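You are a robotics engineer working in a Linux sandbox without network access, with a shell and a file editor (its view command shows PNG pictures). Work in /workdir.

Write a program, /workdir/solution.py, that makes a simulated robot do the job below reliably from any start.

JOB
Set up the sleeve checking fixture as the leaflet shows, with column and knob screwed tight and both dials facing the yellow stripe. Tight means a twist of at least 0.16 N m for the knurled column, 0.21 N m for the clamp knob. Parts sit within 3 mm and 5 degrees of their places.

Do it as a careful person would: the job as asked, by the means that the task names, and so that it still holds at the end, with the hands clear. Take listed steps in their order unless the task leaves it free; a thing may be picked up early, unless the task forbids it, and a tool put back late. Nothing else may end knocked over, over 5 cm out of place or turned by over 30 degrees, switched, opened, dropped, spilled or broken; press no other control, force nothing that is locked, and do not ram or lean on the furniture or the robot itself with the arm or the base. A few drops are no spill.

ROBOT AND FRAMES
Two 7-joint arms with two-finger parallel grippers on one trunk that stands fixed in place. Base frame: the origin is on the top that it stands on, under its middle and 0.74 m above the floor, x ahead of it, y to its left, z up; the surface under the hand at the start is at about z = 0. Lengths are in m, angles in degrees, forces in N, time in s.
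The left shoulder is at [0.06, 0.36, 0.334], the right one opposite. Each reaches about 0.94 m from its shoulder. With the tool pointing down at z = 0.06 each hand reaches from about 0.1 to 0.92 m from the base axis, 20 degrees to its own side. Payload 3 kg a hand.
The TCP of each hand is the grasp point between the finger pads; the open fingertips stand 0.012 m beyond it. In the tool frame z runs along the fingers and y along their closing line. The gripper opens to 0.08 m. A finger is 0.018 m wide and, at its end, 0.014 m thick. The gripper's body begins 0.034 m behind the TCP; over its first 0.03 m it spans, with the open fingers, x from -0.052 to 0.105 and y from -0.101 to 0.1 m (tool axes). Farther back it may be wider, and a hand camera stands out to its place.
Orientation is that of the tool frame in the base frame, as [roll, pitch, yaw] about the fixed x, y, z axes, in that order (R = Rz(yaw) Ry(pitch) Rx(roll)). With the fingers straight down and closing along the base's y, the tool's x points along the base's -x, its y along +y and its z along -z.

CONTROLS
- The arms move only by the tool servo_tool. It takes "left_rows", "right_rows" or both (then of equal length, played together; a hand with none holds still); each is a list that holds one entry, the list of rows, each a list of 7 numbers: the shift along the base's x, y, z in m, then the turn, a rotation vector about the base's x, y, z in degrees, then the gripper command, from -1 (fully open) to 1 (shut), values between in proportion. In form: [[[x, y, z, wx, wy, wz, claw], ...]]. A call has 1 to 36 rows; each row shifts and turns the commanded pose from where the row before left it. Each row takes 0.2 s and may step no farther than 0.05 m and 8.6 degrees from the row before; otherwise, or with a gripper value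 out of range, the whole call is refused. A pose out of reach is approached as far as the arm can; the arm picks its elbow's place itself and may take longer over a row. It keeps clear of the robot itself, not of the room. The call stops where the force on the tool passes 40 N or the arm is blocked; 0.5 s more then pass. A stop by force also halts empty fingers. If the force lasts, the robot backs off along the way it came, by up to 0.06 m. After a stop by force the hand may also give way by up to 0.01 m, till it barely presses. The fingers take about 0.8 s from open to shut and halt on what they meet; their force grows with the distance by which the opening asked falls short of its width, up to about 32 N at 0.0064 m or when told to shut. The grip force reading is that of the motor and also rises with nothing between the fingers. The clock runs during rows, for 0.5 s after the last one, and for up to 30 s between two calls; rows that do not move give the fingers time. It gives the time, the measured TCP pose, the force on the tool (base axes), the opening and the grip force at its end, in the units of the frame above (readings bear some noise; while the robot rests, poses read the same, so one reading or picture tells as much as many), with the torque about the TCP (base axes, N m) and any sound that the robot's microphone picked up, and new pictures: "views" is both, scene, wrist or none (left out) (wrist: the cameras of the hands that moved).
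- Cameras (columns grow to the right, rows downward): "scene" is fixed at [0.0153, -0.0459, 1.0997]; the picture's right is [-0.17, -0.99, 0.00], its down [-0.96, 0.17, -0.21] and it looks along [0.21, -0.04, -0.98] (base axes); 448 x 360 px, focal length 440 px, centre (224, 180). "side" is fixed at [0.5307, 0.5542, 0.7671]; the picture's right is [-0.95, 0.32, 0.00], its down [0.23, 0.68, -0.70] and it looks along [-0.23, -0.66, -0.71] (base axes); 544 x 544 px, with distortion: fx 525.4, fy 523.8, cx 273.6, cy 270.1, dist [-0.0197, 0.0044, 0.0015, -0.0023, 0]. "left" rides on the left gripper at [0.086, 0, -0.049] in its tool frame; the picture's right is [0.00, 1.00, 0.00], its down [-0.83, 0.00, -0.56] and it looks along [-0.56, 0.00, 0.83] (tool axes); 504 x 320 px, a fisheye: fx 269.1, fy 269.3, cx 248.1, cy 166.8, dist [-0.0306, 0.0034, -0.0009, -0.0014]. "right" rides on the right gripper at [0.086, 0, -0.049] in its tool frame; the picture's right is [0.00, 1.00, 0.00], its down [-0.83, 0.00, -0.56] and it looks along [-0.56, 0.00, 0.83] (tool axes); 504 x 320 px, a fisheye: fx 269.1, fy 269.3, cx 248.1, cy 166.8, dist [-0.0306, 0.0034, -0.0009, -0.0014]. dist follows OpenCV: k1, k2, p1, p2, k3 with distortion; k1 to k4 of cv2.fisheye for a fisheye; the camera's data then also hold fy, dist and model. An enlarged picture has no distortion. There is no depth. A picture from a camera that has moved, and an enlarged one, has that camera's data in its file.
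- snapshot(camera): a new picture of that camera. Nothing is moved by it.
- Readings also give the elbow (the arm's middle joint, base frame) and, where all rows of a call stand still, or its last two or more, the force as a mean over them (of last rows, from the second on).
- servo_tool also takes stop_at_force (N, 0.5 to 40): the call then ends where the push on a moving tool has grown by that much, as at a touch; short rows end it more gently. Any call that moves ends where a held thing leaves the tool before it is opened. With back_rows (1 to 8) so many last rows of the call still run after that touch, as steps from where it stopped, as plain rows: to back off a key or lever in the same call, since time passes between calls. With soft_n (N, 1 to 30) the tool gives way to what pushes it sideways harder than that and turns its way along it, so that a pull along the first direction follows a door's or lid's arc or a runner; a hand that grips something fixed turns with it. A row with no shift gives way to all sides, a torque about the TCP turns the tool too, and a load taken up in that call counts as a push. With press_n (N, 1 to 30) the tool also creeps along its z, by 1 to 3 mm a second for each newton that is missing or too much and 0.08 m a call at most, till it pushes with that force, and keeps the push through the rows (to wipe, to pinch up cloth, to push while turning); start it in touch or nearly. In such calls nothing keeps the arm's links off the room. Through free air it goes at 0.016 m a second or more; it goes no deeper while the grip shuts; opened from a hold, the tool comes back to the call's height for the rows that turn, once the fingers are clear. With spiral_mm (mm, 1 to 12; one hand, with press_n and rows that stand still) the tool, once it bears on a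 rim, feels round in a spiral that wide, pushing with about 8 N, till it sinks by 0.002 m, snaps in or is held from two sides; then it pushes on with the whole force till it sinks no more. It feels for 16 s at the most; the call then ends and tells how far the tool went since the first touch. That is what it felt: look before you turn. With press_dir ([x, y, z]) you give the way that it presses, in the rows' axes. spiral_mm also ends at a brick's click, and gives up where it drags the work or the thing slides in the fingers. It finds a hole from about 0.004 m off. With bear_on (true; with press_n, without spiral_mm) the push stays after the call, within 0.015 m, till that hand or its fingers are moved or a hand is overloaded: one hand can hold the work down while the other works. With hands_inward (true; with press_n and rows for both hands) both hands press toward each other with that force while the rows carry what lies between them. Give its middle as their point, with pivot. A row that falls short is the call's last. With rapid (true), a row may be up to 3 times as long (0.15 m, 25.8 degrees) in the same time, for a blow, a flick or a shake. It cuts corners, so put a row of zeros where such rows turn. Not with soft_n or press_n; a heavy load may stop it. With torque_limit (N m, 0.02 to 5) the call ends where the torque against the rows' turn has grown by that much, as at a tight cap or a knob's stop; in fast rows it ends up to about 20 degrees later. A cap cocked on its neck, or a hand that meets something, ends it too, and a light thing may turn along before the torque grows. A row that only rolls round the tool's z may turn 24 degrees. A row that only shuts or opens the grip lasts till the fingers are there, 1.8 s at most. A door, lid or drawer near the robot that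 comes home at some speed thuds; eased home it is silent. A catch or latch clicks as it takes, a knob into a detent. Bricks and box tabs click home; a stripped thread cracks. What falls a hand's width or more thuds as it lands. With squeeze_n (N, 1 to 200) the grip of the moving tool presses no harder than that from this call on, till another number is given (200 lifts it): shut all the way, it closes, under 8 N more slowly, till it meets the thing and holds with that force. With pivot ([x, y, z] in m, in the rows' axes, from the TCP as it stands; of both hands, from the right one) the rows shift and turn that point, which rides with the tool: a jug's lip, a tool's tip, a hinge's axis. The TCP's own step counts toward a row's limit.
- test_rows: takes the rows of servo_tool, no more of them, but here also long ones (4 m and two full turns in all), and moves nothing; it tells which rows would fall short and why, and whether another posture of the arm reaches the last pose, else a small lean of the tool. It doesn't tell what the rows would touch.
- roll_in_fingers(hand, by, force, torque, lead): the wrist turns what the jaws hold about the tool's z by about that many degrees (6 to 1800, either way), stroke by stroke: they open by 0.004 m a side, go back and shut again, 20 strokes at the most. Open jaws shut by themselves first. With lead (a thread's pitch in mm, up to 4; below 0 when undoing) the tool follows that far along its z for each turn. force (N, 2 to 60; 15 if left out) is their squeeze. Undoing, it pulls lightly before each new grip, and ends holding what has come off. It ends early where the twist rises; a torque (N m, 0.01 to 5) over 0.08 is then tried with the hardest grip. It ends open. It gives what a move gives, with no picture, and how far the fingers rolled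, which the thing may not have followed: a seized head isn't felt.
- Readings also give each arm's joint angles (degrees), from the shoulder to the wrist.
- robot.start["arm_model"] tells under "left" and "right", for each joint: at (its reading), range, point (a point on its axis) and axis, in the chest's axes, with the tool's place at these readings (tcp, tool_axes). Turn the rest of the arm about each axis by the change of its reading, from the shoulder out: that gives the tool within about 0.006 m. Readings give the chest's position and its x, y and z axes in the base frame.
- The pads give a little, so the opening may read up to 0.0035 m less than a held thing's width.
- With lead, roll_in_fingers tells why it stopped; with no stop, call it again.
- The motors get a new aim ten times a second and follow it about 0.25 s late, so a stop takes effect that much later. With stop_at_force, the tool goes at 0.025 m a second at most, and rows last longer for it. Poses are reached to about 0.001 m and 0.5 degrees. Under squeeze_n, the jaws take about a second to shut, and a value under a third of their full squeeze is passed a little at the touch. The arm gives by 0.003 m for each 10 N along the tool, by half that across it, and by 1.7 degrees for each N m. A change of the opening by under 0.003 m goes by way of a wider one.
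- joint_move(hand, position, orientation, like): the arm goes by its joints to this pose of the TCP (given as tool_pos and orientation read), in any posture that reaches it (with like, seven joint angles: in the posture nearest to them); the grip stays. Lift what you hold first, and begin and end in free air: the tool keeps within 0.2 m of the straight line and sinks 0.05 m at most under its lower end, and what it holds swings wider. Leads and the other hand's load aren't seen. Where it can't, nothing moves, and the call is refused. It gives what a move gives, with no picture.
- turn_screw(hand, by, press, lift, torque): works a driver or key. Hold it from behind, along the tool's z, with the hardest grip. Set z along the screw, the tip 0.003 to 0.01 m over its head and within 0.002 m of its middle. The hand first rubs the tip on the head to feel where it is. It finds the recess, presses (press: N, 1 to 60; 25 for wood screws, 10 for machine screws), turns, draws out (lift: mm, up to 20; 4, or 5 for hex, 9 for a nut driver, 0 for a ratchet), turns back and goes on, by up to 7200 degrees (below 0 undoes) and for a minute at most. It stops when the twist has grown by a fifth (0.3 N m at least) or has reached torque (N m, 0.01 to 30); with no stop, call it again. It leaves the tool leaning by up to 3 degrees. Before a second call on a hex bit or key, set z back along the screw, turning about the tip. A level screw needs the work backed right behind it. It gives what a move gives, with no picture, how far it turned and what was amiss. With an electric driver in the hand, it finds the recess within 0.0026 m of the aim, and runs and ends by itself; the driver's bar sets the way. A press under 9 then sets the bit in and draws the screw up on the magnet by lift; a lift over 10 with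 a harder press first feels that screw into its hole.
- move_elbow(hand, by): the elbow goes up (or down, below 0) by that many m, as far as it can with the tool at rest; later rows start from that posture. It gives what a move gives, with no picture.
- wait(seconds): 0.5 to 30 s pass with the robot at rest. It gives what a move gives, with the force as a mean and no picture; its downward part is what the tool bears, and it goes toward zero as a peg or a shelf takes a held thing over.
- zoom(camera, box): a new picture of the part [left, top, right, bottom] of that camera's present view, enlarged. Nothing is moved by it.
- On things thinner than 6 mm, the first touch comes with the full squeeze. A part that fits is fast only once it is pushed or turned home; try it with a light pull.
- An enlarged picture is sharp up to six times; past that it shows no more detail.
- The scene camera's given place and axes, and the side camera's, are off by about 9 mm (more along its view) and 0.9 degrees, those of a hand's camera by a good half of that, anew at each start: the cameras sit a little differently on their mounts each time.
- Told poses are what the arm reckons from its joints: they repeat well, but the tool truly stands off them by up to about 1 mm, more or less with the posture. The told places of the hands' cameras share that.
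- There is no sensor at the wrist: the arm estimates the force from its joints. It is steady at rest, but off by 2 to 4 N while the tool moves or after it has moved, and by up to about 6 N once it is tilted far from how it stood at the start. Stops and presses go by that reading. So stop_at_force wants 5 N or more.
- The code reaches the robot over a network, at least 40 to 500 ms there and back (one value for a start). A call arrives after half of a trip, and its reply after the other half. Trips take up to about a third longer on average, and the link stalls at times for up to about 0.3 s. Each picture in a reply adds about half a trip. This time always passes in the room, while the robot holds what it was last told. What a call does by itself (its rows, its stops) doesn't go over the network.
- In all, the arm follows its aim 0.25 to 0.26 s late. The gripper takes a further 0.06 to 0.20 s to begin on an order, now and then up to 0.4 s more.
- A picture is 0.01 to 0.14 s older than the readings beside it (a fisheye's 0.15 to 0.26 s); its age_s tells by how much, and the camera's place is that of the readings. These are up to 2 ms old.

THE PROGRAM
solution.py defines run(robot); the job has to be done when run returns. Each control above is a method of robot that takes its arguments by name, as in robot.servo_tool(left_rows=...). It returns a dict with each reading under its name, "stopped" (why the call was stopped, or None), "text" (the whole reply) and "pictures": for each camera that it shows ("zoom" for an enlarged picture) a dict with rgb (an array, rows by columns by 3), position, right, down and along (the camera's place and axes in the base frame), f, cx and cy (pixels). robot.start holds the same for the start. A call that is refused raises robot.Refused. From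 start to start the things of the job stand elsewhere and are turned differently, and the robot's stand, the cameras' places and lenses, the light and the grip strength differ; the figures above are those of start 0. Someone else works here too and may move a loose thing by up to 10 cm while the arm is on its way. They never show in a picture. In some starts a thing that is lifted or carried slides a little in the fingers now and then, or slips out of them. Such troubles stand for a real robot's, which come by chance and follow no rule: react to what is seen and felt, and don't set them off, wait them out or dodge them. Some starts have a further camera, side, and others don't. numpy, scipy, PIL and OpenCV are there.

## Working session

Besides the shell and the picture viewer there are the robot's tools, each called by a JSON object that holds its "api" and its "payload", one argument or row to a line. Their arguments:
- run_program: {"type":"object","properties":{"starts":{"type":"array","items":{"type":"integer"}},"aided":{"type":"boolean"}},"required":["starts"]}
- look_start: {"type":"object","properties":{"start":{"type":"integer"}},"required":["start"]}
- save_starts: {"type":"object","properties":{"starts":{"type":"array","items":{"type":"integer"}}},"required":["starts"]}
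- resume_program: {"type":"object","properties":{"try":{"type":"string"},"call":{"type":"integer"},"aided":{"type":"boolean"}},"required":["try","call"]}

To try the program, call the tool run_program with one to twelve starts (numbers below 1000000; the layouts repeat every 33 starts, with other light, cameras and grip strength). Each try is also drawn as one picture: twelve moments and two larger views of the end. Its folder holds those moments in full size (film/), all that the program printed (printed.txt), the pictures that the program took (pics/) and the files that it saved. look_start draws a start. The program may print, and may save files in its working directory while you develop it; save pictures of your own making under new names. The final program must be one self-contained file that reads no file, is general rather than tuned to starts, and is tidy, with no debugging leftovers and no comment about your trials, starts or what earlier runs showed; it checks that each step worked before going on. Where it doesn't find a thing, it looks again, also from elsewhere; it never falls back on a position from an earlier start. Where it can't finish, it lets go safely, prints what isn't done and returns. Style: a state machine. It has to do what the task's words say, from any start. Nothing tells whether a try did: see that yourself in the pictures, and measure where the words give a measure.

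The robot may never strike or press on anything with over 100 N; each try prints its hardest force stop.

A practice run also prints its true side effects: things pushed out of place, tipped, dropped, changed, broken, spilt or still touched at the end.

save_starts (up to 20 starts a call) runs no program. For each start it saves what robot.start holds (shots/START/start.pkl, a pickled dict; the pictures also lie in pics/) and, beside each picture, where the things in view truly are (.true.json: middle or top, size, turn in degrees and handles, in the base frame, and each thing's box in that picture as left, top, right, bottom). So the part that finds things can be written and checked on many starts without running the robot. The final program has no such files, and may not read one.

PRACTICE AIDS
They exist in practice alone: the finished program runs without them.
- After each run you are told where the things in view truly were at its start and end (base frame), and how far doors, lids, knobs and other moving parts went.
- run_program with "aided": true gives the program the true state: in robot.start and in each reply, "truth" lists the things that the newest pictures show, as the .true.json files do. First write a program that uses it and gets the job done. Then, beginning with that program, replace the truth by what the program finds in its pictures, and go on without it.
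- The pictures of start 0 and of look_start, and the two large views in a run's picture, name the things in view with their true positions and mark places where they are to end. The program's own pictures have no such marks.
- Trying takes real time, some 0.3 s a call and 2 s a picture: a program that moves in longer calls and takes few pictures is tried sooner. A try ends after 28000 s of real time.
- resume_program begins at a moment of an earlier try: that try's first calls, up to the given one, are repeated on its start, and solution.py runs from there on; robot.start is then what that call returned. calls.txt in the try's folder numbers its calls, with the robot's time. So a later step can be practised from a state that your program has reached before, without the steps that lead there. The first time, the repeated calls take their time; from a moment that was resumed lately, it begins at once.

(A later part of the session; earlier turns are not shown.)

```bash
cd /workdir && cat src/j_plan.py; cat t2.py
```

```text
# ---------------------------------------------------------------- planning a move of a part

HOVER_HEIGHT = 0.128
STAND_OFF = 45 * MM
TILTS = (0, 10, 20, 30, 38, 45, 52, 59, 65, 71, 80, 90, 105, 120, 128, 135, 143, 152, 160, 180)

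# Where a part may be gripped: width in mm, turns of the closing line about its z, the steepest tilt,
# points between the pads in mm, and an extra cost
GRIP_SPOTS = {
    "button": [(14, (0,), 180, [(0, 0, 18.5)], 0)],
    "spigot": [(37.2, (0,), 180, [(0, 0, 23.5), (0, 0, 29)], 0)],
    "column": [(26, (0,), 135, [(0, 0, 52), (0, 0, 40)], 0)],
    "pillar": [(20, (0,), 135, [(0, 0, 62), (0, 0, 48)], 0)],
    "sleeve": [(56, (0,), 180, [(0, 0, 15), (0, 0, 22)], 0)],
    "washer": [(26, (0,), 90, [(0, 0, 4.5)], 0)],
    "knob": [(33, (0,), 180, [(0, 0, 9.5)], 0)],
    "bush": [(20, (0,), 180, [(0, 0, 15.5)], 0)],
    "bridge": [(28, (90,), 38, [(0, y, 6)], abs(y) / 9) for y in (0, 14, -14, 36, -36, 56, -56)],
    "dial": [(44, (0, 180), 90, [(0, 0, DIAL_CENTRE)], 0), (18, (90, 270), 59, [(0, 0, DIAL_CENTRE + 8)], 0)],
}


# The tilts at which a part may be let go on the table so that it comes to stand or to lie
RESTING_TILTS = {"button": (0, 90, 105, 120), "spigot": (0, 90, 102, 112), "column": (0, 90), "pillar": (0, 90),
                 "sleeve": (0, 15, 30, 90, 100, 108), "washer": (0, 20, 40), "knob": (0, 15, 30, 90, 102, 112),
                 "bush": (0, 12, 90, 105, 115), "bridge": (0,), "dial": (90, 75)}


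@dataclass(eq=False)
class Grip:
    """A way to hold a part: the tool's pose in the part's frame, and its tilt from the part's axis."""
    tool: np.ndarray
    width: float
    tilt: float
    cost: float


def grip_families(kind):
    """The grips of a part in families of one direction each, the best families first."""
    families = []
    for width, quarters, steepest, spots, extra in GRIP_SPOTS[kind]:
        tilts = {sign * tilt for tilt in TILTS if tilt <= steepest for sign in (-1, 1)}
        for quarter, tilt in itertools.product(quarters, tilts):
            direction = turn(Z, quarter) @ turn(Y, tilt) @ TOOL_DOWN
            on_pad = [(x, z) for x in (0, -4, 4) for z in ((3, 5, 7, 8.3, 9.6) if x == tilt == 0 else (3, 6.5, 9))]
            cost = extra + (5 + abs(tilt) / 15 if tilt else 0)
            family = [Grip(pose(MM * np.array(spot), direction) @ pose(-MM * np.array([x, 0, z])), width * MM, tilt,
                           cost + 0.6 * rank + abs(x) * (0.15 if tilt else 0.6) + 0.035 * (z - 3) ** 2)
                      for rank, spot in enumerate(spots) for x, z in on_pad]
            families.append(sorted(family, key=lambda grip: grip.cost))
    return sorted(families, key=lambda family: family[0].cost)


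GRIPS = {kind: grip_families(kind) for kind in GRIP_SPOTS}


def equivalents(kind, T):
    """The poses in which the part fills the same room in the same way."""
    if kind == "dial":
        return T[None]
    if kind == "bridge":
        return np.concatenate([T @ SPINS[::12], T @ flipped(kind) @ SPINS[::12]])
    T = pose(T[:3, 3], axes(T[:3, 2], Z + 0.01 * X))
    return np.concatenate([T @ SPINS, T @ flipped(kind) @ SPINS]) if kind == "washer" else T @ SPINS


@cache
def hand_skin(opening):
    """Points on the hand in mixed order, and the distance that each is to keep."""
    parts = [(solid, 5 * MM, 1.5 * MM) for solid in fingers(opening)] + [(solid, 9 * MM, 5 * MM) for solid in PALM]
    skin = np.vstack([np.column_stack([points, np.full(len(points), margin)])
                      for solid, spacing, margin in parts for points in [solid.skin(spacing)]])
    skin = np.random.default_rng(0).permutation(skin[clearance(PALM, skin[:, None, :3]) > -1 * MM])
    return skin[:, :3], skin[:, 3]


def raised(poses, height):
    poses = np.array(poses)
    poses[..., 2, 3] += height
    return poses


def backed_off(tools, by=STAND_OFF):
    return tools @ pose(-by * Z)


def hovering(tools, balls=HAND_BALLS, least=0.03):
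    """The poses above these in which the hand clears all that stands about on the table."""
    lowest = (tools[..., 2, :3] @ balls[:, :3].T - balls[:, 3]).min(axis=-1) + tools[..., 2, 3]
    return raised(tools, np.maximum(HOVER_HEIGHT - lowest, least))


def gaps_of_hand(solids, tools, opening):
    """How much room the hand has to spare at each tool pose, up to 6 mm."""
    points, margins = hand_skin(round(opening, 4))
    gaps = clearance(solids, apply_all(tools, points[:150]), margins[:150], 6 * MM)
    if (gaps > 0).any():
        gaps[gaps > 0] = clearance(solids, apply_all(tools[gaps > 0], points), margins, 6 * MM)
    return gaps


def tightness(solids, tools, opening, way_out):
    """A cost for how near the hand comes to the solids at these tool poses and leaving them; infinite if too near."""
    costs = np.where(gaps_of_hand(solids, tools, opening) > 0, 0.0, np.inf)
    for by in (6 * MM, 20 * MM):
        free = np.isfinite(costs)
        if free.any():
            gaps = gaps_of_hand(solids, way_out(tools[free], by), opening)
            costs[free] += np.where(gaps > 0, (1 - gaps / (6 * MM)) ** 2, np.inf)
    return costs


def stances(hand, paths, obstacles):
    """For paths of tool poses that end in free air: the best posture at that end, and its cost."""
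    q, costs = hand.arm.postures(paths[0])
    count, ways = costs.shape
    q, costs = q.reshape(-1, 7), (costs + hand.reluctance(paths[0])[:, None]).ravel()
    for stage, tools in enumerate(paths):
        live = np.flatnonzero(np.isfinite(costs))
        if len(live) and stage:
            moved, reached = hand.arm.solve(tools[live // ways], q[live], 14, 0.05)
            costs[live] += np.where(reached & (np.abs(moved - q[live]).max(axis=1) < 0.9), hand.arm.strain(moved),
                                    np.inf) / len(paths)
            q[live] = moved
        if len(live):
            room = clearance(obstacles, *hand.arm.balls(q[live]))
            costs[live] += np.where(room > 8 * MM, 40 * np.maximum(0, 0.03 - room), np.inf)
    best = costs.reshape(count, ways).argmin(axis=1) + ways * np.arange(count)
    return q[best], costs[best]


@dataclass
class Site:
    """Where a part is taken or left: its possible poses there, and what else is about."""
    shape: Shape
    poses: np.ndarray
    solids: list
    taking: bool = False
    depth: float = 0.0
    drop: float = 0.0
    known: dict = field(default_factory=dict)

    def path(self, tools, grip):
        """From these poses of the tool out to free air."""
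        if self.taking:
            return [tools, backed_off(tools), hovering(backed_off(tools))]
        return [tools, hovering(tools, loaded_hand(self.shape, inverse(grip.tool)), self.depth + 0.03)]

    def has_room(self, family):
        """For each pose, whether some grip of the family may have room here."""
        if family[0] not in self.known:
            tools = raised(self.poses @ np.array([grip.tool for grip in family])[:, None], self.drop)
            points, margins = hand_skin(round(family[0].width + 5 * MM, 4))
            room = tools[..., 2, 2] < (-0.3 if self.taking else 0.1)
            room &= (tools[..., 2, :3] @ points.T - margins).min(axis=-1) + tools[..., 2, 3] > 0
            if room.any():
                room[room] = clearance(self.solids, apply_all(tools[room], points[:150]), margins[:150], MM) > 0
            self.known[family[0]] = room.any(axis=0)
        return self.known[family[0]]

    def reach(self, hand, family, obstacles):
        """For each pose, the cost of the arm's reaching it with a grip of this family."""
        if (hand, family[0]) not in self.known:
            costs, live = np.full(len(self.poses), np.inf), self.has_room(family)
            if live.any():
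                costs[live] = stances(hand, self.path(self.poses[live] @ family[0].tool, family[0]), obstacles)[1]
            self.known[hand, family[0]] = costs
        return self.known[hand, family[0]]

    def best_way(self, grip, costs):
        """The cost, the tool's pose and the opening of the best way to work here with this grip."""
        best = (np.inf, None, None)
        ways = ([(0.0, slack, cost) for slack, cost in ((8 * MM, 0), (4.5 * MM, 1), (2.5 * MM, 2.5))] if self.taking
                else [(drop, 3 * MM, 600 * drop) for drop in np.arange(0, self.drop + 0.1 * MM, 1.5 * MM)])
        for drop, slack, cost in ways:
            live = np.flatnonzero(costs + cost < best[0])
            if len(live):
                tools = raised(self.poses[live] @ grip.tool, drop)
                totals = costs[live] + cost + tightness(self.solids, tools, grip.width + 2 * slack,
                                                        backed_off if self.taking else raised)
                if totals.min() < best[0]:
                    best = totals.min(), tools[totals.argmin()], grip.width + 2 * slack
        return best


@dataclass
class Move:
    """A planned move: the tool's poses at the taking and the leaving, and the opening on the way in."""
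    hand: Hand
    grip: Grip
    taking: np.ndarray
    opening: float
    target: Site
    leaving: np.ndarray
    cost: float


def in_contact(thing, T, others, heights, slack):
    """The other parts that this one, at pose T, would run into on its way straight up."""
    points = apply(T, thing.shape.skin) + np.array(heights)[:, None, None] * Z
    return [other for other in others if other is not thing and clearance(other.solids(), points).min() < slack]


def taking_site(cell, thing, ignoring=()):
    return Site(thing.shape, equivalents(thing.kind, thing.pose), cell.solids(but=ignoring) + cell.bounds(), True)


def plan_move(cell, thing, source, target, families=None, ignoring=()):
    """The best way to take the thing from the source to the target with one grip, or None."""
    obstacles = {hand: cell.obstacles(hand, but=[thing, *ignoring]) for hand in cell.hands}
    best, least = None, np.inf
    for family, hand in itertools.product(families or GRIPS[thing.kind], cell.hands):
        if least < 1.2 * family[0].cost + 2:
            break
        if not (source.has_room(family).any() and target.has_room(family).any()):
            continue
        from_costs = source.reach(hand, family, obstacles[hand]) + 0.7 * cell.is_parked(hand)
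        if not np.isfinite(from_costs).any():
            continue
        to_costs = target.reach(hand, family, obstacles[hand])
        for grip in family:
            if grip.cost + from_costs.min() + to_costs.min() < least:
                from_cost, taking, opening = source.best_way(grip, from_costs)
                cost, leaving, _ = target.best_way(grip, to_costs + from_cost + grip.cost)
                if cost < least:
                    best, least = Move(hand, grip, taking, opening, target, leaving, cost), cost
    return best


def free_spots(cell, thing):
    """Bare places on the table with room round them, the handiest first."""
    spots = np.array([(x, y, 0.004) for x in np.arange(0.16, 0.56, 0.02) for y in np.arange(-0.6, 0.61, 0.02)])
    spots = spots[[cell.on_table(spot, thing.shape.radius + 0.05) for spot in spots]]
    solids = [solid for solid in cell.solids(but=[thing]) if solid is not TABLE]
    room = clearance(solids, spots[:, None], thing.shape.radius, 0.06)
    from_feet = np.min([np.linalg.norm(spots - hand.arm.points[0] * [1, 1, 0], axis=1) for hand in cell.hands], axis=0)
    costs = np.linalg.norm(spots - thing.middle, axis=1) - 8 * room + 4 * np.maximum(0, 0.36 - from_feet)
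    chosen = []
    for k in np.argsort(costs):
        if room[k] > 0.012 and len(chosen) < 3 and all(distance(spots[k], other) > 0.1 for other in chosen):
            chosen.append(spots[k] * [1, 1, 0])
    return chosen


def resting_sites(cell, thing):
    """Sites at which the part may be left on the table: standing before lying, flat before leaning."""
    shape, lean = thing.shape, angle(thing.pose[:3, 2], Z)
    spots, solids = free_spots(cell, thing), cell.solids(but=[thing]) + cell.bounds()
    for tilt, spot in itertools.product(RESTING_TILTS[thing.kind], spots):
        if tilt <= 90 or lean > 135:
            rotations = [turn(Y, tilt), turn(Y, -tilt)] if tilt else [np.eye(3)]
            rise = -min(((shape.skin - shape.middle) @ rotation[2]).min() for rotation in rotations)
            yield Site(shape, np.concatenate([pose(spot + rise * Z) @ SPINS @ pose(-rotation @ shape.middle, rotation)
                                              for rotation in rotations]), solids)


def plan_setting_down(cell, thing):
    source = taking_site(cell, thing)
    return next(filter(None, (plan_move(cell, thing, source, target) for target in resting_sites(cell, thing))), None)


def plan_leaving(cell, hand, site):
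    """The tool's pose for leaving the held part at this site, held as it now is, or None."""
    grip = Grip(inverse(hand.hold), hand.held_width, 0.0, 0.0)
    turns = np.linalg.norm(rotation_vector((site.poses @ grip.tool)[:, :3, :3] @ hand.tool[:3, :3].T), axis=1)
    return site.best_way(grip, site.reach(hand, [grip], cell.obstacles(hand)) + 3 * turns)[1]


def plan_turning(cell, dial, facing):
    """The best way to grip a standing dial by its faces and turn it on the spot to this rotation, or None."""
    source = taking_site(cell, dial)
    others = cell.solids(but=[dial])
    short_way = np.degrees(rotation_vector(facing @ dial.pose[:3, :3].T)[2])
    families = [family for family in GRIPS["dial"] if family[0].width < 0.03 and family[0].tilt == 0]
    moves = []
    for hand, family, degrees in itertools.product(cell.hands, families, (short_way, short_way - 360 * np.sign(short_way))):
        for grip in family[:6]:
            tools = np.array([dial.pose @ pose(rotation=turn(Z, part * degrees)) @ grip.tool
                              for part in np.linspace(1, 0, 9)])
            path = [*tools[:-1, None], *source.path(tools[-1:], grip)]
            cost = stances(hand, path, cell.obstacles(hand))[1]
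            cost += tightness(others, tools, grip.width + 6 * MM, raised).max()
            cost, taking, opening = source.best_way(grip, cost + grip.cost + abs(degrees) / 90 + cell.is_parked(hand))
            if taking is not None:
                moves.append((Move(hand, grip, taking, opening, source, tools[0], cost), path, degrees))
                break
    return min(moves, key=lambda option: option[0].cost, default=None)
from dv import *
def dry(d,verbose=False):
    j,c=surveyed(d); st=State.CHOOSE; n=0; out=[]; T0=time.process_time()
    while st is not State.FACE_DIALS and n<120:
        n+=1
        if st is State.CHOOSE: st=j.choose()
        elif st is State.EXAMINE: st=State.PLAN
        elif st is State.PLAN:
            t=time.process_time()
            try: st=j.plan()
            except Setback as e:
                out.append(f'FAIL({j.thing.kind}@{j.thing.middle.round(3).tolist()} for {j.seat.kind} {time.process_time()-t:.0f}s)')
                if j.thing.kind==j.seat.kind: j.thing.pose=j.seat.pose; j.thing.fitted=True; j.seat.filled_by=j.thing
                else: c.forget(j.thing)
                st=State.CHOOSE
            dt=time.process_time()-t
        elif st is State.TAKE:
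            m=j.move; T=m.leaving@inverse(m.grip.tool)
            out.append(f"{j.thing.kind[:3]}{'' if j.to_seat else '>TABLE'}{'/%d'%m.grip.tilt if m.grip.tilt else ''}{':c%.0f'%m.cost if m.cost>18 else ''}{':%.0fs'%dt if dt>5 else ''}")
            if verbose: print(f"{j.thing.kind:7s}{m.hand.name:6s} tilt{m.grip.tilt:4d} cost {m.cost:4.1f} slack {(m.opening-m.grip.width)*500:.1f} seat {j.to_seat} hold {(inverse(m.grip.tool)[:3,3]*1e3).round(1)} drop {(T[2,3]-j.seat.pose[2,3])*1e3:.1f} {dt:.1f}s")
            j.thing.pose=T
            if j.to_seat: j.thing.pose[:3,3]=j.seat.pose[:3,3]; j.thing.fitted=True; j.seat.filled_by=j.thing
            st=State.CHOOSE
        elif st is State.SEARCH: out.append('missing-'+j.seat.kind); t=Thing(j.seat.kind,j.seat.pose,fitted=True); c.things.append(t); j.seat.filled_by=t; st=State.CHOOSE
        else: out.append(str(st)); break
    for x in c.of_kind('dial'):
        o=plan_turning(c,x,j.base.pose[:3,:3]); out.append('turn:'+('%d'%o[2] if o else 'FAIL')); x.pose=pose(x.pose[:3,3],j.base.pose[:3,:3])
    print(d.split('start')[1],' '.join(out),f'[{time.process_time()-T0:.0f}s]',flush=True)
def latest(k): return sorted(os.path.dirname(f) for f in glob.glob(f'runs/*_start{k}/things.pkl'))[-1]
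if __name__=='__main__':
    for k in sys.argv[1:]: dry(latest(int(k)))
```

```bash
cd /workdir && cat src/k_job.py
```

```text
# ---------------------------------------------------------------- close checks

def seen_shift(picture, thing, blockers):
    """How far off its believed place one picture shows a thing, or None if it isn't there."""
    offsets = [np.zeros(3), *(1.5 * MM * heading(degrees) for degrees in range(0, 360, 60))]
    fit = Fit(thing.shape, [shifted(thing.pose, offset) for offset in offsets], [picture], blockers,
              (0.5, 0.5, 0.02, 1, 1, 1.5) if thing.shape.loose else FIXED, samples=400)
    fit.guesses[:] = thing.pose
    fit.refine(2.5, 1.2, 0.5).keep(1, 3.5 * MM)
    shift = fit.middles(fit.as_seen(0))[0] - thing.middle
    log('    shift', thing.kind, (shift * 1e3).round(1), round(fit.score[0], 2), picture.n)  #dev
    return shift if fit.score[0] > FAINT_FIT else None


def seen_hold(hand, picture, blockers):
    """The held part's pose in the tool's frame as the picture shows it, or None."""
    expected = hand.tool @ hand.hold
    guesses = [hand.tool @ pose((x * MM, 0, z * MM), turn(Y, degrees)) @ hand.hold
               for x, z, degrees in itertools.product((-4, 0, 4), (-3, 0, 3, 7), (-24, -12, -5, 0, 5, 12, 24))]
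    fit = Fit(hand.held.shape, guesses, [picture], blockers, (3, 0.3, 3, 1, 15, 1.5), hand.tool[:3, :3], 80)
    fit.refine(2.5, 1.2).keep(8)
    fit.guesses[:], fit.samples = expected, 400
    fit.refine(0.8, 0.4).keep(1)
    hold = inverse(hand.tool) @ fit.as_seen(0)[0]
    log('    hold', hand.held.kind, ((apply(hold, hand.held.shape.middle) - apply(hand.hold, hand.held.shape.middle)) * 1e3).round(1), np.degrees(rotation_vector(hold[:3, :3] @ hand.hold[:3, :3].T)).round(1), round(fit.score[0], 2), picture.n, round(hand.opening * 1e3, 1))  #dev
    return hold if fit.score[0] > FAINT_FIT else None


def seen_in_seat(seat, thing, pictures, blockers):
    """The part's pose as the pictures show it in or over its seat, or None."""
    home = pose(seat.pose[:3, 3], upright(thing.pose)[:3, :3]) if seat.kind == "dial" else seat.pose
    fit = Fit(thing.shape, [raised(home, height * MM) for height in (0, 2, 4, 6, 8, 11)], pictures, blockers,
              (0.7, 0.7, 6, 2, 2, 15 if seat.kind == "dial" else 1), samples=300)
    fit.refine(2, 1, 0.5).keep(1)
    log('    seated', seat.kind, ((fit.middles(fit.poses)[0] - apply(home, thing.shape.middle)) * 1e3).round(1), round(angle(fit.poses[0][:3, 2], Z), 1), round(fit.score[0], 2), fit.edge_scores()[1].round(2), [p.n for p in pictures], TRUTH(thing))  #dev
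    return fit.poses[0] if fit.score[0] > FAINT_FIT else None


def is_home(seat, T):
    middle, lean = SHAPES[seat.kind].middle, angle(T[:3, 2], Z)
    return distance(apply(T, middle), apply(seat.pose, middle)) < 2.2 * MM and min(lean, 180 - lean) < 4


def steady(picture, cell, base):
    """Corrects a picture's place so that it shows the base just where it stands."""
    shift = seen_shift(picture, base, cell.solids(but=[base]))
    if shift is not None:
        picture.correction, picture.doubt = picture.correction - shift, 0.3 * MM


# ---------------------------------------------------------------- the job

THREAD_PITCH = 1.5
TRIES_PER_SEAT = 14
MOST_SETBACKS = 40


class State(Enum):
    SURVEY = auto()
    CHOOSE = auto()
    SEARCH = auto()
    EXAMINE = auto()
    PLAN = auto()
    TAKE = auto()
    CARRY = auto()
    SET_DOWN = auto()
    INSERT = auto()
    SCREW = auto()
    CHECK = auto()
    FACE_DIALS = auto()
    REVIEW = auto()
    RECOVER = auto()
    GIVE_UP = auto()
    DONE = auto()


class Job:
    """The state machine. Each state is a method that returns the next state."""

    def __init__(self, robot):
        self.robot, self.cell = robot, Cell(robot)
        self.base = self.seat = self.thing = self.move = None
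        self.to_seat = False
        self.last_seen = {}
        self.setbacks = 0
        self.trouble = "too many tries failed"

    def run(self):
        state = State.SURVEY
        while state is not State.DONE:
            log(state.name, self.thing and self.thing.kind, CLOCK(self))  #dev
            try:
                state = getattr(self, state.name.lower())()
            except (Setback, self.robot.Refused) as setback:
                self.trouble, self.setbacks = str(setback), self.setbacks + 1
                log('   !!', state.name, str(setback)[:150])  #dev
                if isinstance(setback, Slip):
                    self.cell.forget(setback.thing)
                    self.last_seen[setback.thing.kind] = setback.place
                state = State.DONE if state is State.GIVE_UP else State.RECOVER

    # ---- helpers

    def seat_site(self, ignoring=()):
        seat, cell = self.seat, self.cell
        poses = seat.pose @ SPINS if seat.kind == "dial" else equivalents(seat.kind, seat.pose)
        if seat.kind == "bridge":
            poses = poses[:2]
        return Site(SHAPES[seat.kind], poses, cell.solids(but=[self.thing, *ignoring]) + cell.bounds(),
                    depth=seat.depth * MM, drop=seat.drop * MM)

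    def go_above(self, hand, path):
        """Travels to the free end of a path of tool poses, in a posture from which the arm can follow it."""
        q, cost = stances(hand, [tool.reshape(1, 4, 4) for tool in path], self.cell.obstacles(hand, but=[self.thing]))
        if not np.isfinite(cost[0]):
            raise Setback(f"the {hand.name} arm does not reach there")
        self.cell.travel(hand, q[0])

    def withdraw(self, hand):
        hand.slide(hovering(hand.tool, hand.carried_balls(), 0.045), stride=0.02)

    def let_go(self, hand):
        thing, hand.held = hand.held, None
        thing.pose = hand.tool @ hand.hold
        hand.set_opening(hand.held_width + 6 * MM)
        self.withdraw(hand)

    def close_on(self, thing, move, path, squeeze=200):
        """Goes down the path and shuts the fingers on the part; False if that fails."""
        hand = move.hand
        hand.shunned.append(move.taking)
        self.go_above(hand, path)
        hand.set_opening(move.opening)
        hand.creep(backed_off(move.taking))
        picture = self.cell.picture(hand, thing.middle, thing.shape.radius + 0.015)
        shift = seen_shift(picture, thing, self.cell.solids(but=[thing]))
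        if shift is not None:
            taking = shifted(move.taking, shift * [1, 1, 0])
            hand.slide(backed_off(taking, 0.8 * STAND_OFF))
            hand.slide(taking, stop_at_force=10)
            if hand.at(taking):
                hand.set_opening(0.0, squeeze_n=squeeze)
                log('    closed', round(hand.opening * 1e3, 1), np.round(hand.reading('wrist_force'), 1))  #dev
                if -4 * MM < hand.opening - move.grip.width < 2 * MM:
                    hand.shunned.pop()
                    return True
                hand.set_opening(move.opening)
            log('    missed', ((inverse(taking) @ hand.tool)[:3, 3] * 1e3).round(1))  #dev
            hand.slide(backed_off(taking), stride=0.015)
        self.withdraw(hand)
        return False

    def look_at_hold(self, hand):
        """Takes a picture of the held part and what is under it, and notes how it sits in the fingers."""
        shape = hand.held.shape
        picture = self.cell.picture(hand, apply(hand.tool @ hand.hold, shape.middle) - 0.012 * Z, shape.radius + 0.03)
        hold = seen_hold(hand, picture, self.cell.solids())
        if hold is not None:
            hand.hold = hold
        return picture

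    def confirm(self, seat, thing, least_views=1):
        """Looks at a seat from up to three sides, and notes whether the part is home in it."""
        middle, pictures = apply(seat.pose, thing.shape.middle), []
        for view in range(1, 4):
            picture = self.cell.look(middle, max(0.07, thing.shape.radius + 0.02), 0.27, (42, 54, 66), pictures, thing)
            if picture:
                steady(picture, self.cell, self.base)
                pictures.append(picture)
            if pictures and view >= least_views:
                seen = seen_in_seat(seat, thing, pictures, self.cell.solids(but=[thing]))
                if seen is not None and is_home(seat, seen):
                    return self.fill(seat, thing, seen)
        seat.filled_by, thing.fitted = None, False
        return False

    @staticmethod
    def fill(seat, thing, seen):
        thing.pose = pose(seat.pose[:3, 3], upright(seen)[:3, :3]) if seat.kind == "dial" else seat.pose
        seat.filled_by, thing.fitted = thing, True
        return True

    def on_thread(self):
        return bool(self.seat.twist and np.isfinite(self.seat.height_of(self.thing)))

    # ---- states

    def survey(self):
        self.cell.rise()
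        self.base = survey(self.cell)
        return State.CHOOSE

    def choose(self):
        """Takes up the first seat that is still empty, and a part for it."""
        self.seat = next((seat for seat in self.cell.seats if seat.filled_by is None), None)
        if self.seat is None:
            return State.FACE_DIALS
        self.seat.tries += 1
        if self.seat.tries > TRIES_PER_SEAT:
            return State.GIVE_UP
        parts = [thing for thing in self.cell.loose_parts() if thing.kind == self.seat.kind]
        if not parts:
            return State.SEARCH
        self.thing = min(parts, key=lambda thing: distance(thing.middle, self.seat.pose[:3, 3]) + 0.3 * thing.mishaps)
        return State.EXAMINE

    def search(self):
        search(self.cell, self.seat.kind, self.last_seen.get(self.seat.kind))
        if any(thing.kind == self.seat.kind for thing in self.cell.loose_parts()):
            return State.CHOOSE
        self.trouble = f"no {self.seat.kind} was found"
        return State.GIVE_UP

    def examine(self):
        thing, seat, place = self.thing, self.seat, self.thing.middle
        if not examine(self.cell, thing):
            self.last_seen[thing.kind] = place
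            find_parts(self.cell, list(filter(None, [overview(self.cell, place * [1, 1, 0])])), [thing.kind])
            return State.CHOOSE
        if not seat.twist and np.isfinite(seat.height_of(thing)) and is_home(seat, thing.pose):
            self.fill(seat, thing, thing.pose)
            return State.CHOOSE
        return State.PLAN

    def plan(self):
        """Plans a move to the seat; failing that, one that clears the way or gives a better grip."""
        cell, thing, seat = self.cell, self.thing, self.seat
        loose = cell.loose_parts()
        in_the_way = in_contact(thing, thing.pose, loose, (0.008, 0.02, 0.04), -2.5 * MM)
        if not in_the_way and thing.kind == seat.kind:
            in_the_way = in_contact(thing, seat.pose, loose, (0.0, 0.02, 0.04), 1 * MM)
            families = GRIPS[thing.kind]
            if seat.twist:
                families = [[grip for grip in families[0] if abs(grip.tool[0, 3]) < 0.1 * MM]]

            def to_seat(*ignoring):
                return plan_move(cell, thing, taking_site(cell, thing, ignoring), self.seat_site(ignoring), families,
                                 ignoring)

            self.move, self.to_seat = None if in_the_way else to_seat(), True
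            if self.move:
                return State.TAKE
            near = [other for other in loose if other is not thing and min(
                distance(other.middle, thing.middle), distance(other.middle, seat.pose[:3, 3])) < 0.16]
            if not in_the_way and near and to_seat(*near):
                in_the_way = [other for other in near if to_seat(other)] or near
        if in_the_way:
            self.thing = min(in_the_way, key=lambda other: other.mishaps)
            self.thing.mishaps += 1
            if self.thing.mishaps < 4:
                return State.EXAMINE
        self.move, self.to_seat = None if self.on_thread() else plan_setting_down(cell, self.thing), False
        if self.move is None:
            self.thing.mishaps += 1
            seat.tries += 2
            raise Setback(f"there is no way to grip the {self.thing.kind}")
        return State.TAKE

    def take(self):
        move, thing, hand = self.move, self.thing, self.move.hand
        log('    plan', hand.name, 'tilt', move.grip.tilt, 'cost', round(move.cost, 1), 'open', round((move.opening - move.grip.width) * 500, 1), 'to_seat', self.to_seat, 'pad', (inverse(move.grip.tool)[:3, 3] * 1e3).round(1), 'leave', move.leaving[:3, 3].round(4))  #dev
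        if not self.close_on(thing, move, taking_site(self.cell, thing).path(move.taking, move.grip)):
            thing.mishaps += 1
            return State.CHOOSE
        hand.hold, hand.held_width = inverse(move.grip.tool), move.grip.width
        if self.on_thread():
            return State.SCREW
        hand.held = thing
        hand.slide(raised(hand.tool, 0.02), stride=0.005)
        self.withdraw(hand)
        return State.CARRY

    def carry(self):
        """Brings the part over its target, and makes sure that it can be left there as it now sits."""
        move, hand = self.move, self.move.hand
        for _ in range(2):
            grip = Grip(inverse(hand.hold), hand.held_width, 0.0, 0.0)
            self.go_above(hand, move.target.path(move.leaving, grip))
            self.look_at_hold(hand)
            move.leaving = plan_leaving(self.cell, hand, move.target)
            if move.leaving is None:
                raise Setback(f"the {self.thing.kind} has shifted too far in the fingers")
            if np.linalg.norm(rotation_vector(move.leaving[:3, :3] @ hand.tool[:3, :3].T)) < 0.2:
                break
        return State.INSERT if self.to_seat else State.SET_DOWN

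    def set_down(self):
        hand, leaving = self.move.hand, self.move.leaving
        hand.slide(pose(np.r_[leaving[:2, 3], hand.tool[2, 3]], leaving[:3, :3]))
        hand.creep(raised(leaving, 0.015))
        hand.slide(raised(leaving, -2.5 * MM), stride=0.002, stop_at_force=6)
        self.let_go(hand)
        return State.CHOOSE

    def insert(self):
        """Lines the part up by sight and lowers it; where it stands on a rim, it feels for the way in."""
        seat, hand = self.seat, self.move.hand
        home, leaving = seat.pose[:3, 3], self.move.leaving
        part = leaving @ hand.hold
        drop, above = part[2, 3] - home[2], (seat.depth + 6) * MM
        receiver = min(self.cell.of_kind(seat.receiver), key=lambda thing: distance(thing.middle, home))
        seated = pose(home, part[:3, :3])

        def height():
            return (hand.tool @ hand.hold)[2, 3] - home[2]

        def engaged():
            return height() < (seat.depth * MM - 1.5 * MM if seat.twist else drop + 2.5 * MM)

        hand.shunned.append(leaving)
        hand.slide(pose(np.r_[leaving[:2, 3], hand.tool[2, 3]], leaving[:3, :3]))
        for _ in range(3):
            hand.creep(raised(seated @ inverse(hand.hold), above))
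            shift = seen_shift(self.look_at_hold(hand), receiver,
                               self.cell.solids(but=[receiver]) + hand.held.shape.placed(hand.tool @ hand.hold))
            aim = shifted(seated, 0 * Z if shift is None else shift * [1, 1, 0]) @ inverse(hand.hold)
            hand.slide(raised(aim, above - 2 * MM), stride=0.003, twist=2)
            stopped = hand.slide(raised(aim, drop - (0 if drop > MM else 1.5 * MM)), stride=0.003, stop_at_force=9)
            log('    down', round(height() * 1e3, 1), 'drop', round(drop * 1e3, 1), bool(stopped), ((hand.tool - aim)[:2, 3] * 1e3).round(1), np.round(hand.reading('wrist_force'), 1))  #dev
            if not engaged():
                reply = hand.play([np.zeros(6)], press_n=10, spiral_mm=4, press_dir=[0, 0, -1])
                log('    spiral', round(height() * 1e3, 1), ((hand.tool - aim)[:2, 3] * 1e3).round(1), (reply['stopped'] or '')[30:110])  #dev
            if engaged() or height() < seat.depth * MM / 2:
                hand.shunned.pop()
                if seat.twist:
                    return State.SCREW
                self.let_go(hand)
                return State.CHECK
            hand.slide(raised(hand.tool, above - height()), stride=0.005)
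        raise Setback(f"the {seat.kind} does not go in")

    def screw(self):
        """Turns the part down in stages, following it by sight, until it is home and has twice borne the twist."""
        hand, seat, thing = self.move.hand, self.seat, self.thing
        thing.pose, hand.held = hand.tool @ hand.hold, None
        tight, degrees = 0, 720
        for _ in range(12):
            reply = hand.call("roll_in_fingers", hand=hand.name, by=degrees, force=15, torque=seat.twist,
                              lead=THREAD_PITCH)
            log('    roll', round(((hand.tool @ hand.hold)[2, 3] - seat.pose[2, 3]) * 1e3, 1), round(angle(hand.tool[:3, 2], -Z), 1), hand.reading('wrist_torque'), reply['stopped'], EXTRA(reply))  #dev
            picture = self.cell.picture(hand, thing.middle, thing.shape.radius + 0.03)
            seen = seen_in_seat(seat, thing, [picture], self.cell.solids(but=[thing]))
            if seen is None:
                break
            thing.pose = raised(seat.pose, max(0.0, seen[2, 3] - seat.pose[2, 3]))
            tight = tight + 1 if "torque asked" in (reply["stopped"] or "") else 0
            if tight == 2:
                break
            turned_along = pose(thing.pose[:3, 3], upright(hand.tool @ inverse(self.move.grip.tool))[:3, :3])
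            hand.slide(turned_along @ self.move.grip.tool, stride=0.003, twist=2)
        hand.set_opening(hand.held_width + 10 * MM)
        self.withdraw(hand)
        if tight < 2:
            raise Setback(f"the {seat.kind} did not tighten")
        return State.CHECK

    def check(self):
        self.confirm(self.seat, self.thing)
        return State.CHOOSE

    def face_dials(self):
        """Turns each dial in its bush until it is seen to face the stripe."""
        for seat in (seat for seat in self.cell.seats if seat.kind == "dial"):
            self.thing = dial = seat.filled_by
            if not self.confirm(seat, dial, 2):
                return State.CHOOSE
            log('    facing', round(angle(dial.pose[:3, 0], seat.pose[:3, 0]), 1))  #dev
            if angle(dial.pose[:3, 0], seat.pose[:3, 0]) > 2.5:
                seat.tries += 1
                if seat.tries > TRIES_PER_SEAT:
                    return State.GIVE_UP
                self.turn_dial(dial)
                return State.FACE_DIALS
        return State.REVIEW

    def turn_dial(self, dial):
        option = plan_turning(self.cell, dial, self.base.pose[:3, :3])
        if option is None:
            raise Setback("there is no way to turn the dial")
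        move, path, degrees = option
        hand = move.hand
        log('    turn', hand.name, round(degrees), round(move.cost, 1))  #dev
        if self.close_on(dial, move, path, squeeze=12):
            count = int(abs(degrees) / 6) + 1
            for done in range(0, count, 36):
                hand.play([np.r_[0, 0, 0, 0, 0, degrees / count]] * min(36, count - done))
            dial.pose = pose(dial.pose[:3, 3], upright(hand.tool @ inverse(move.grip.tool))[:3, :3])
            hand.set_opening(move.grip.width + 6 * MM)
            self.withdraw(hand)

    def review(self):
        """Makes sure that what the bridge doesn't lock in is still home, and takes the hands away."""
        for seat in self.cell.seats:
            if seat.kind in ("sleeve", "bridge", "knob") and not self.confirm(seat, seat.filled_by):
                return State.CHOOSE
        self.cell.rise()
        print("The fixture is set up.")
        return State.DONE

    def recover(self):
        """Gets the hands clear, and puts down what one of them still holds."""
        if self.setbacks > MOST_SETBACKS or (self.base is None and self.setbacks > 2):
            return State.GIVE_UP
        for hand in self.cell.hands:
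            if hand.held is None and hand.asked_opening < hand.opening - 3 * MM:
                hand.set_opening(hand.opening + 8 * MM)
            if not self.cell.is_parked(hand):
                self.withdraw(hand)
            if hand.held:
                self.thing, self.to_seat = hand.held, False
                self.thing.pose = hand.tool @ hand.hold
                for site in resting_sites(self.cell, self.thing):
                    self.move.target, self.move.leaving = site, plan_leaving(self.cell, hand, site)
                    if self.move.leaving is not None:
                        return State.CARRY
                return State.GIVE_UP
        return State.CHOOSE if self.base else State.SURVEY

    def give_up(self):
        undone = [seat.kind for seat in self.cell.seats if seat.filled_by is None]
        print(f"Not done: {', '.join(undone) or ('facing the dials' if self.base else 'anything')} ({self.trouble}).")
        for hand in self.cell.hands:
            if hand.held:
                hand.slide(raised(hand.tool, -hand.tool[2, 3]), stop_at_force=8)
                self.let_go(hand)
        self.cell.rise()
        return State.DONE


def run(robot):
    Job(robot).run()
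```

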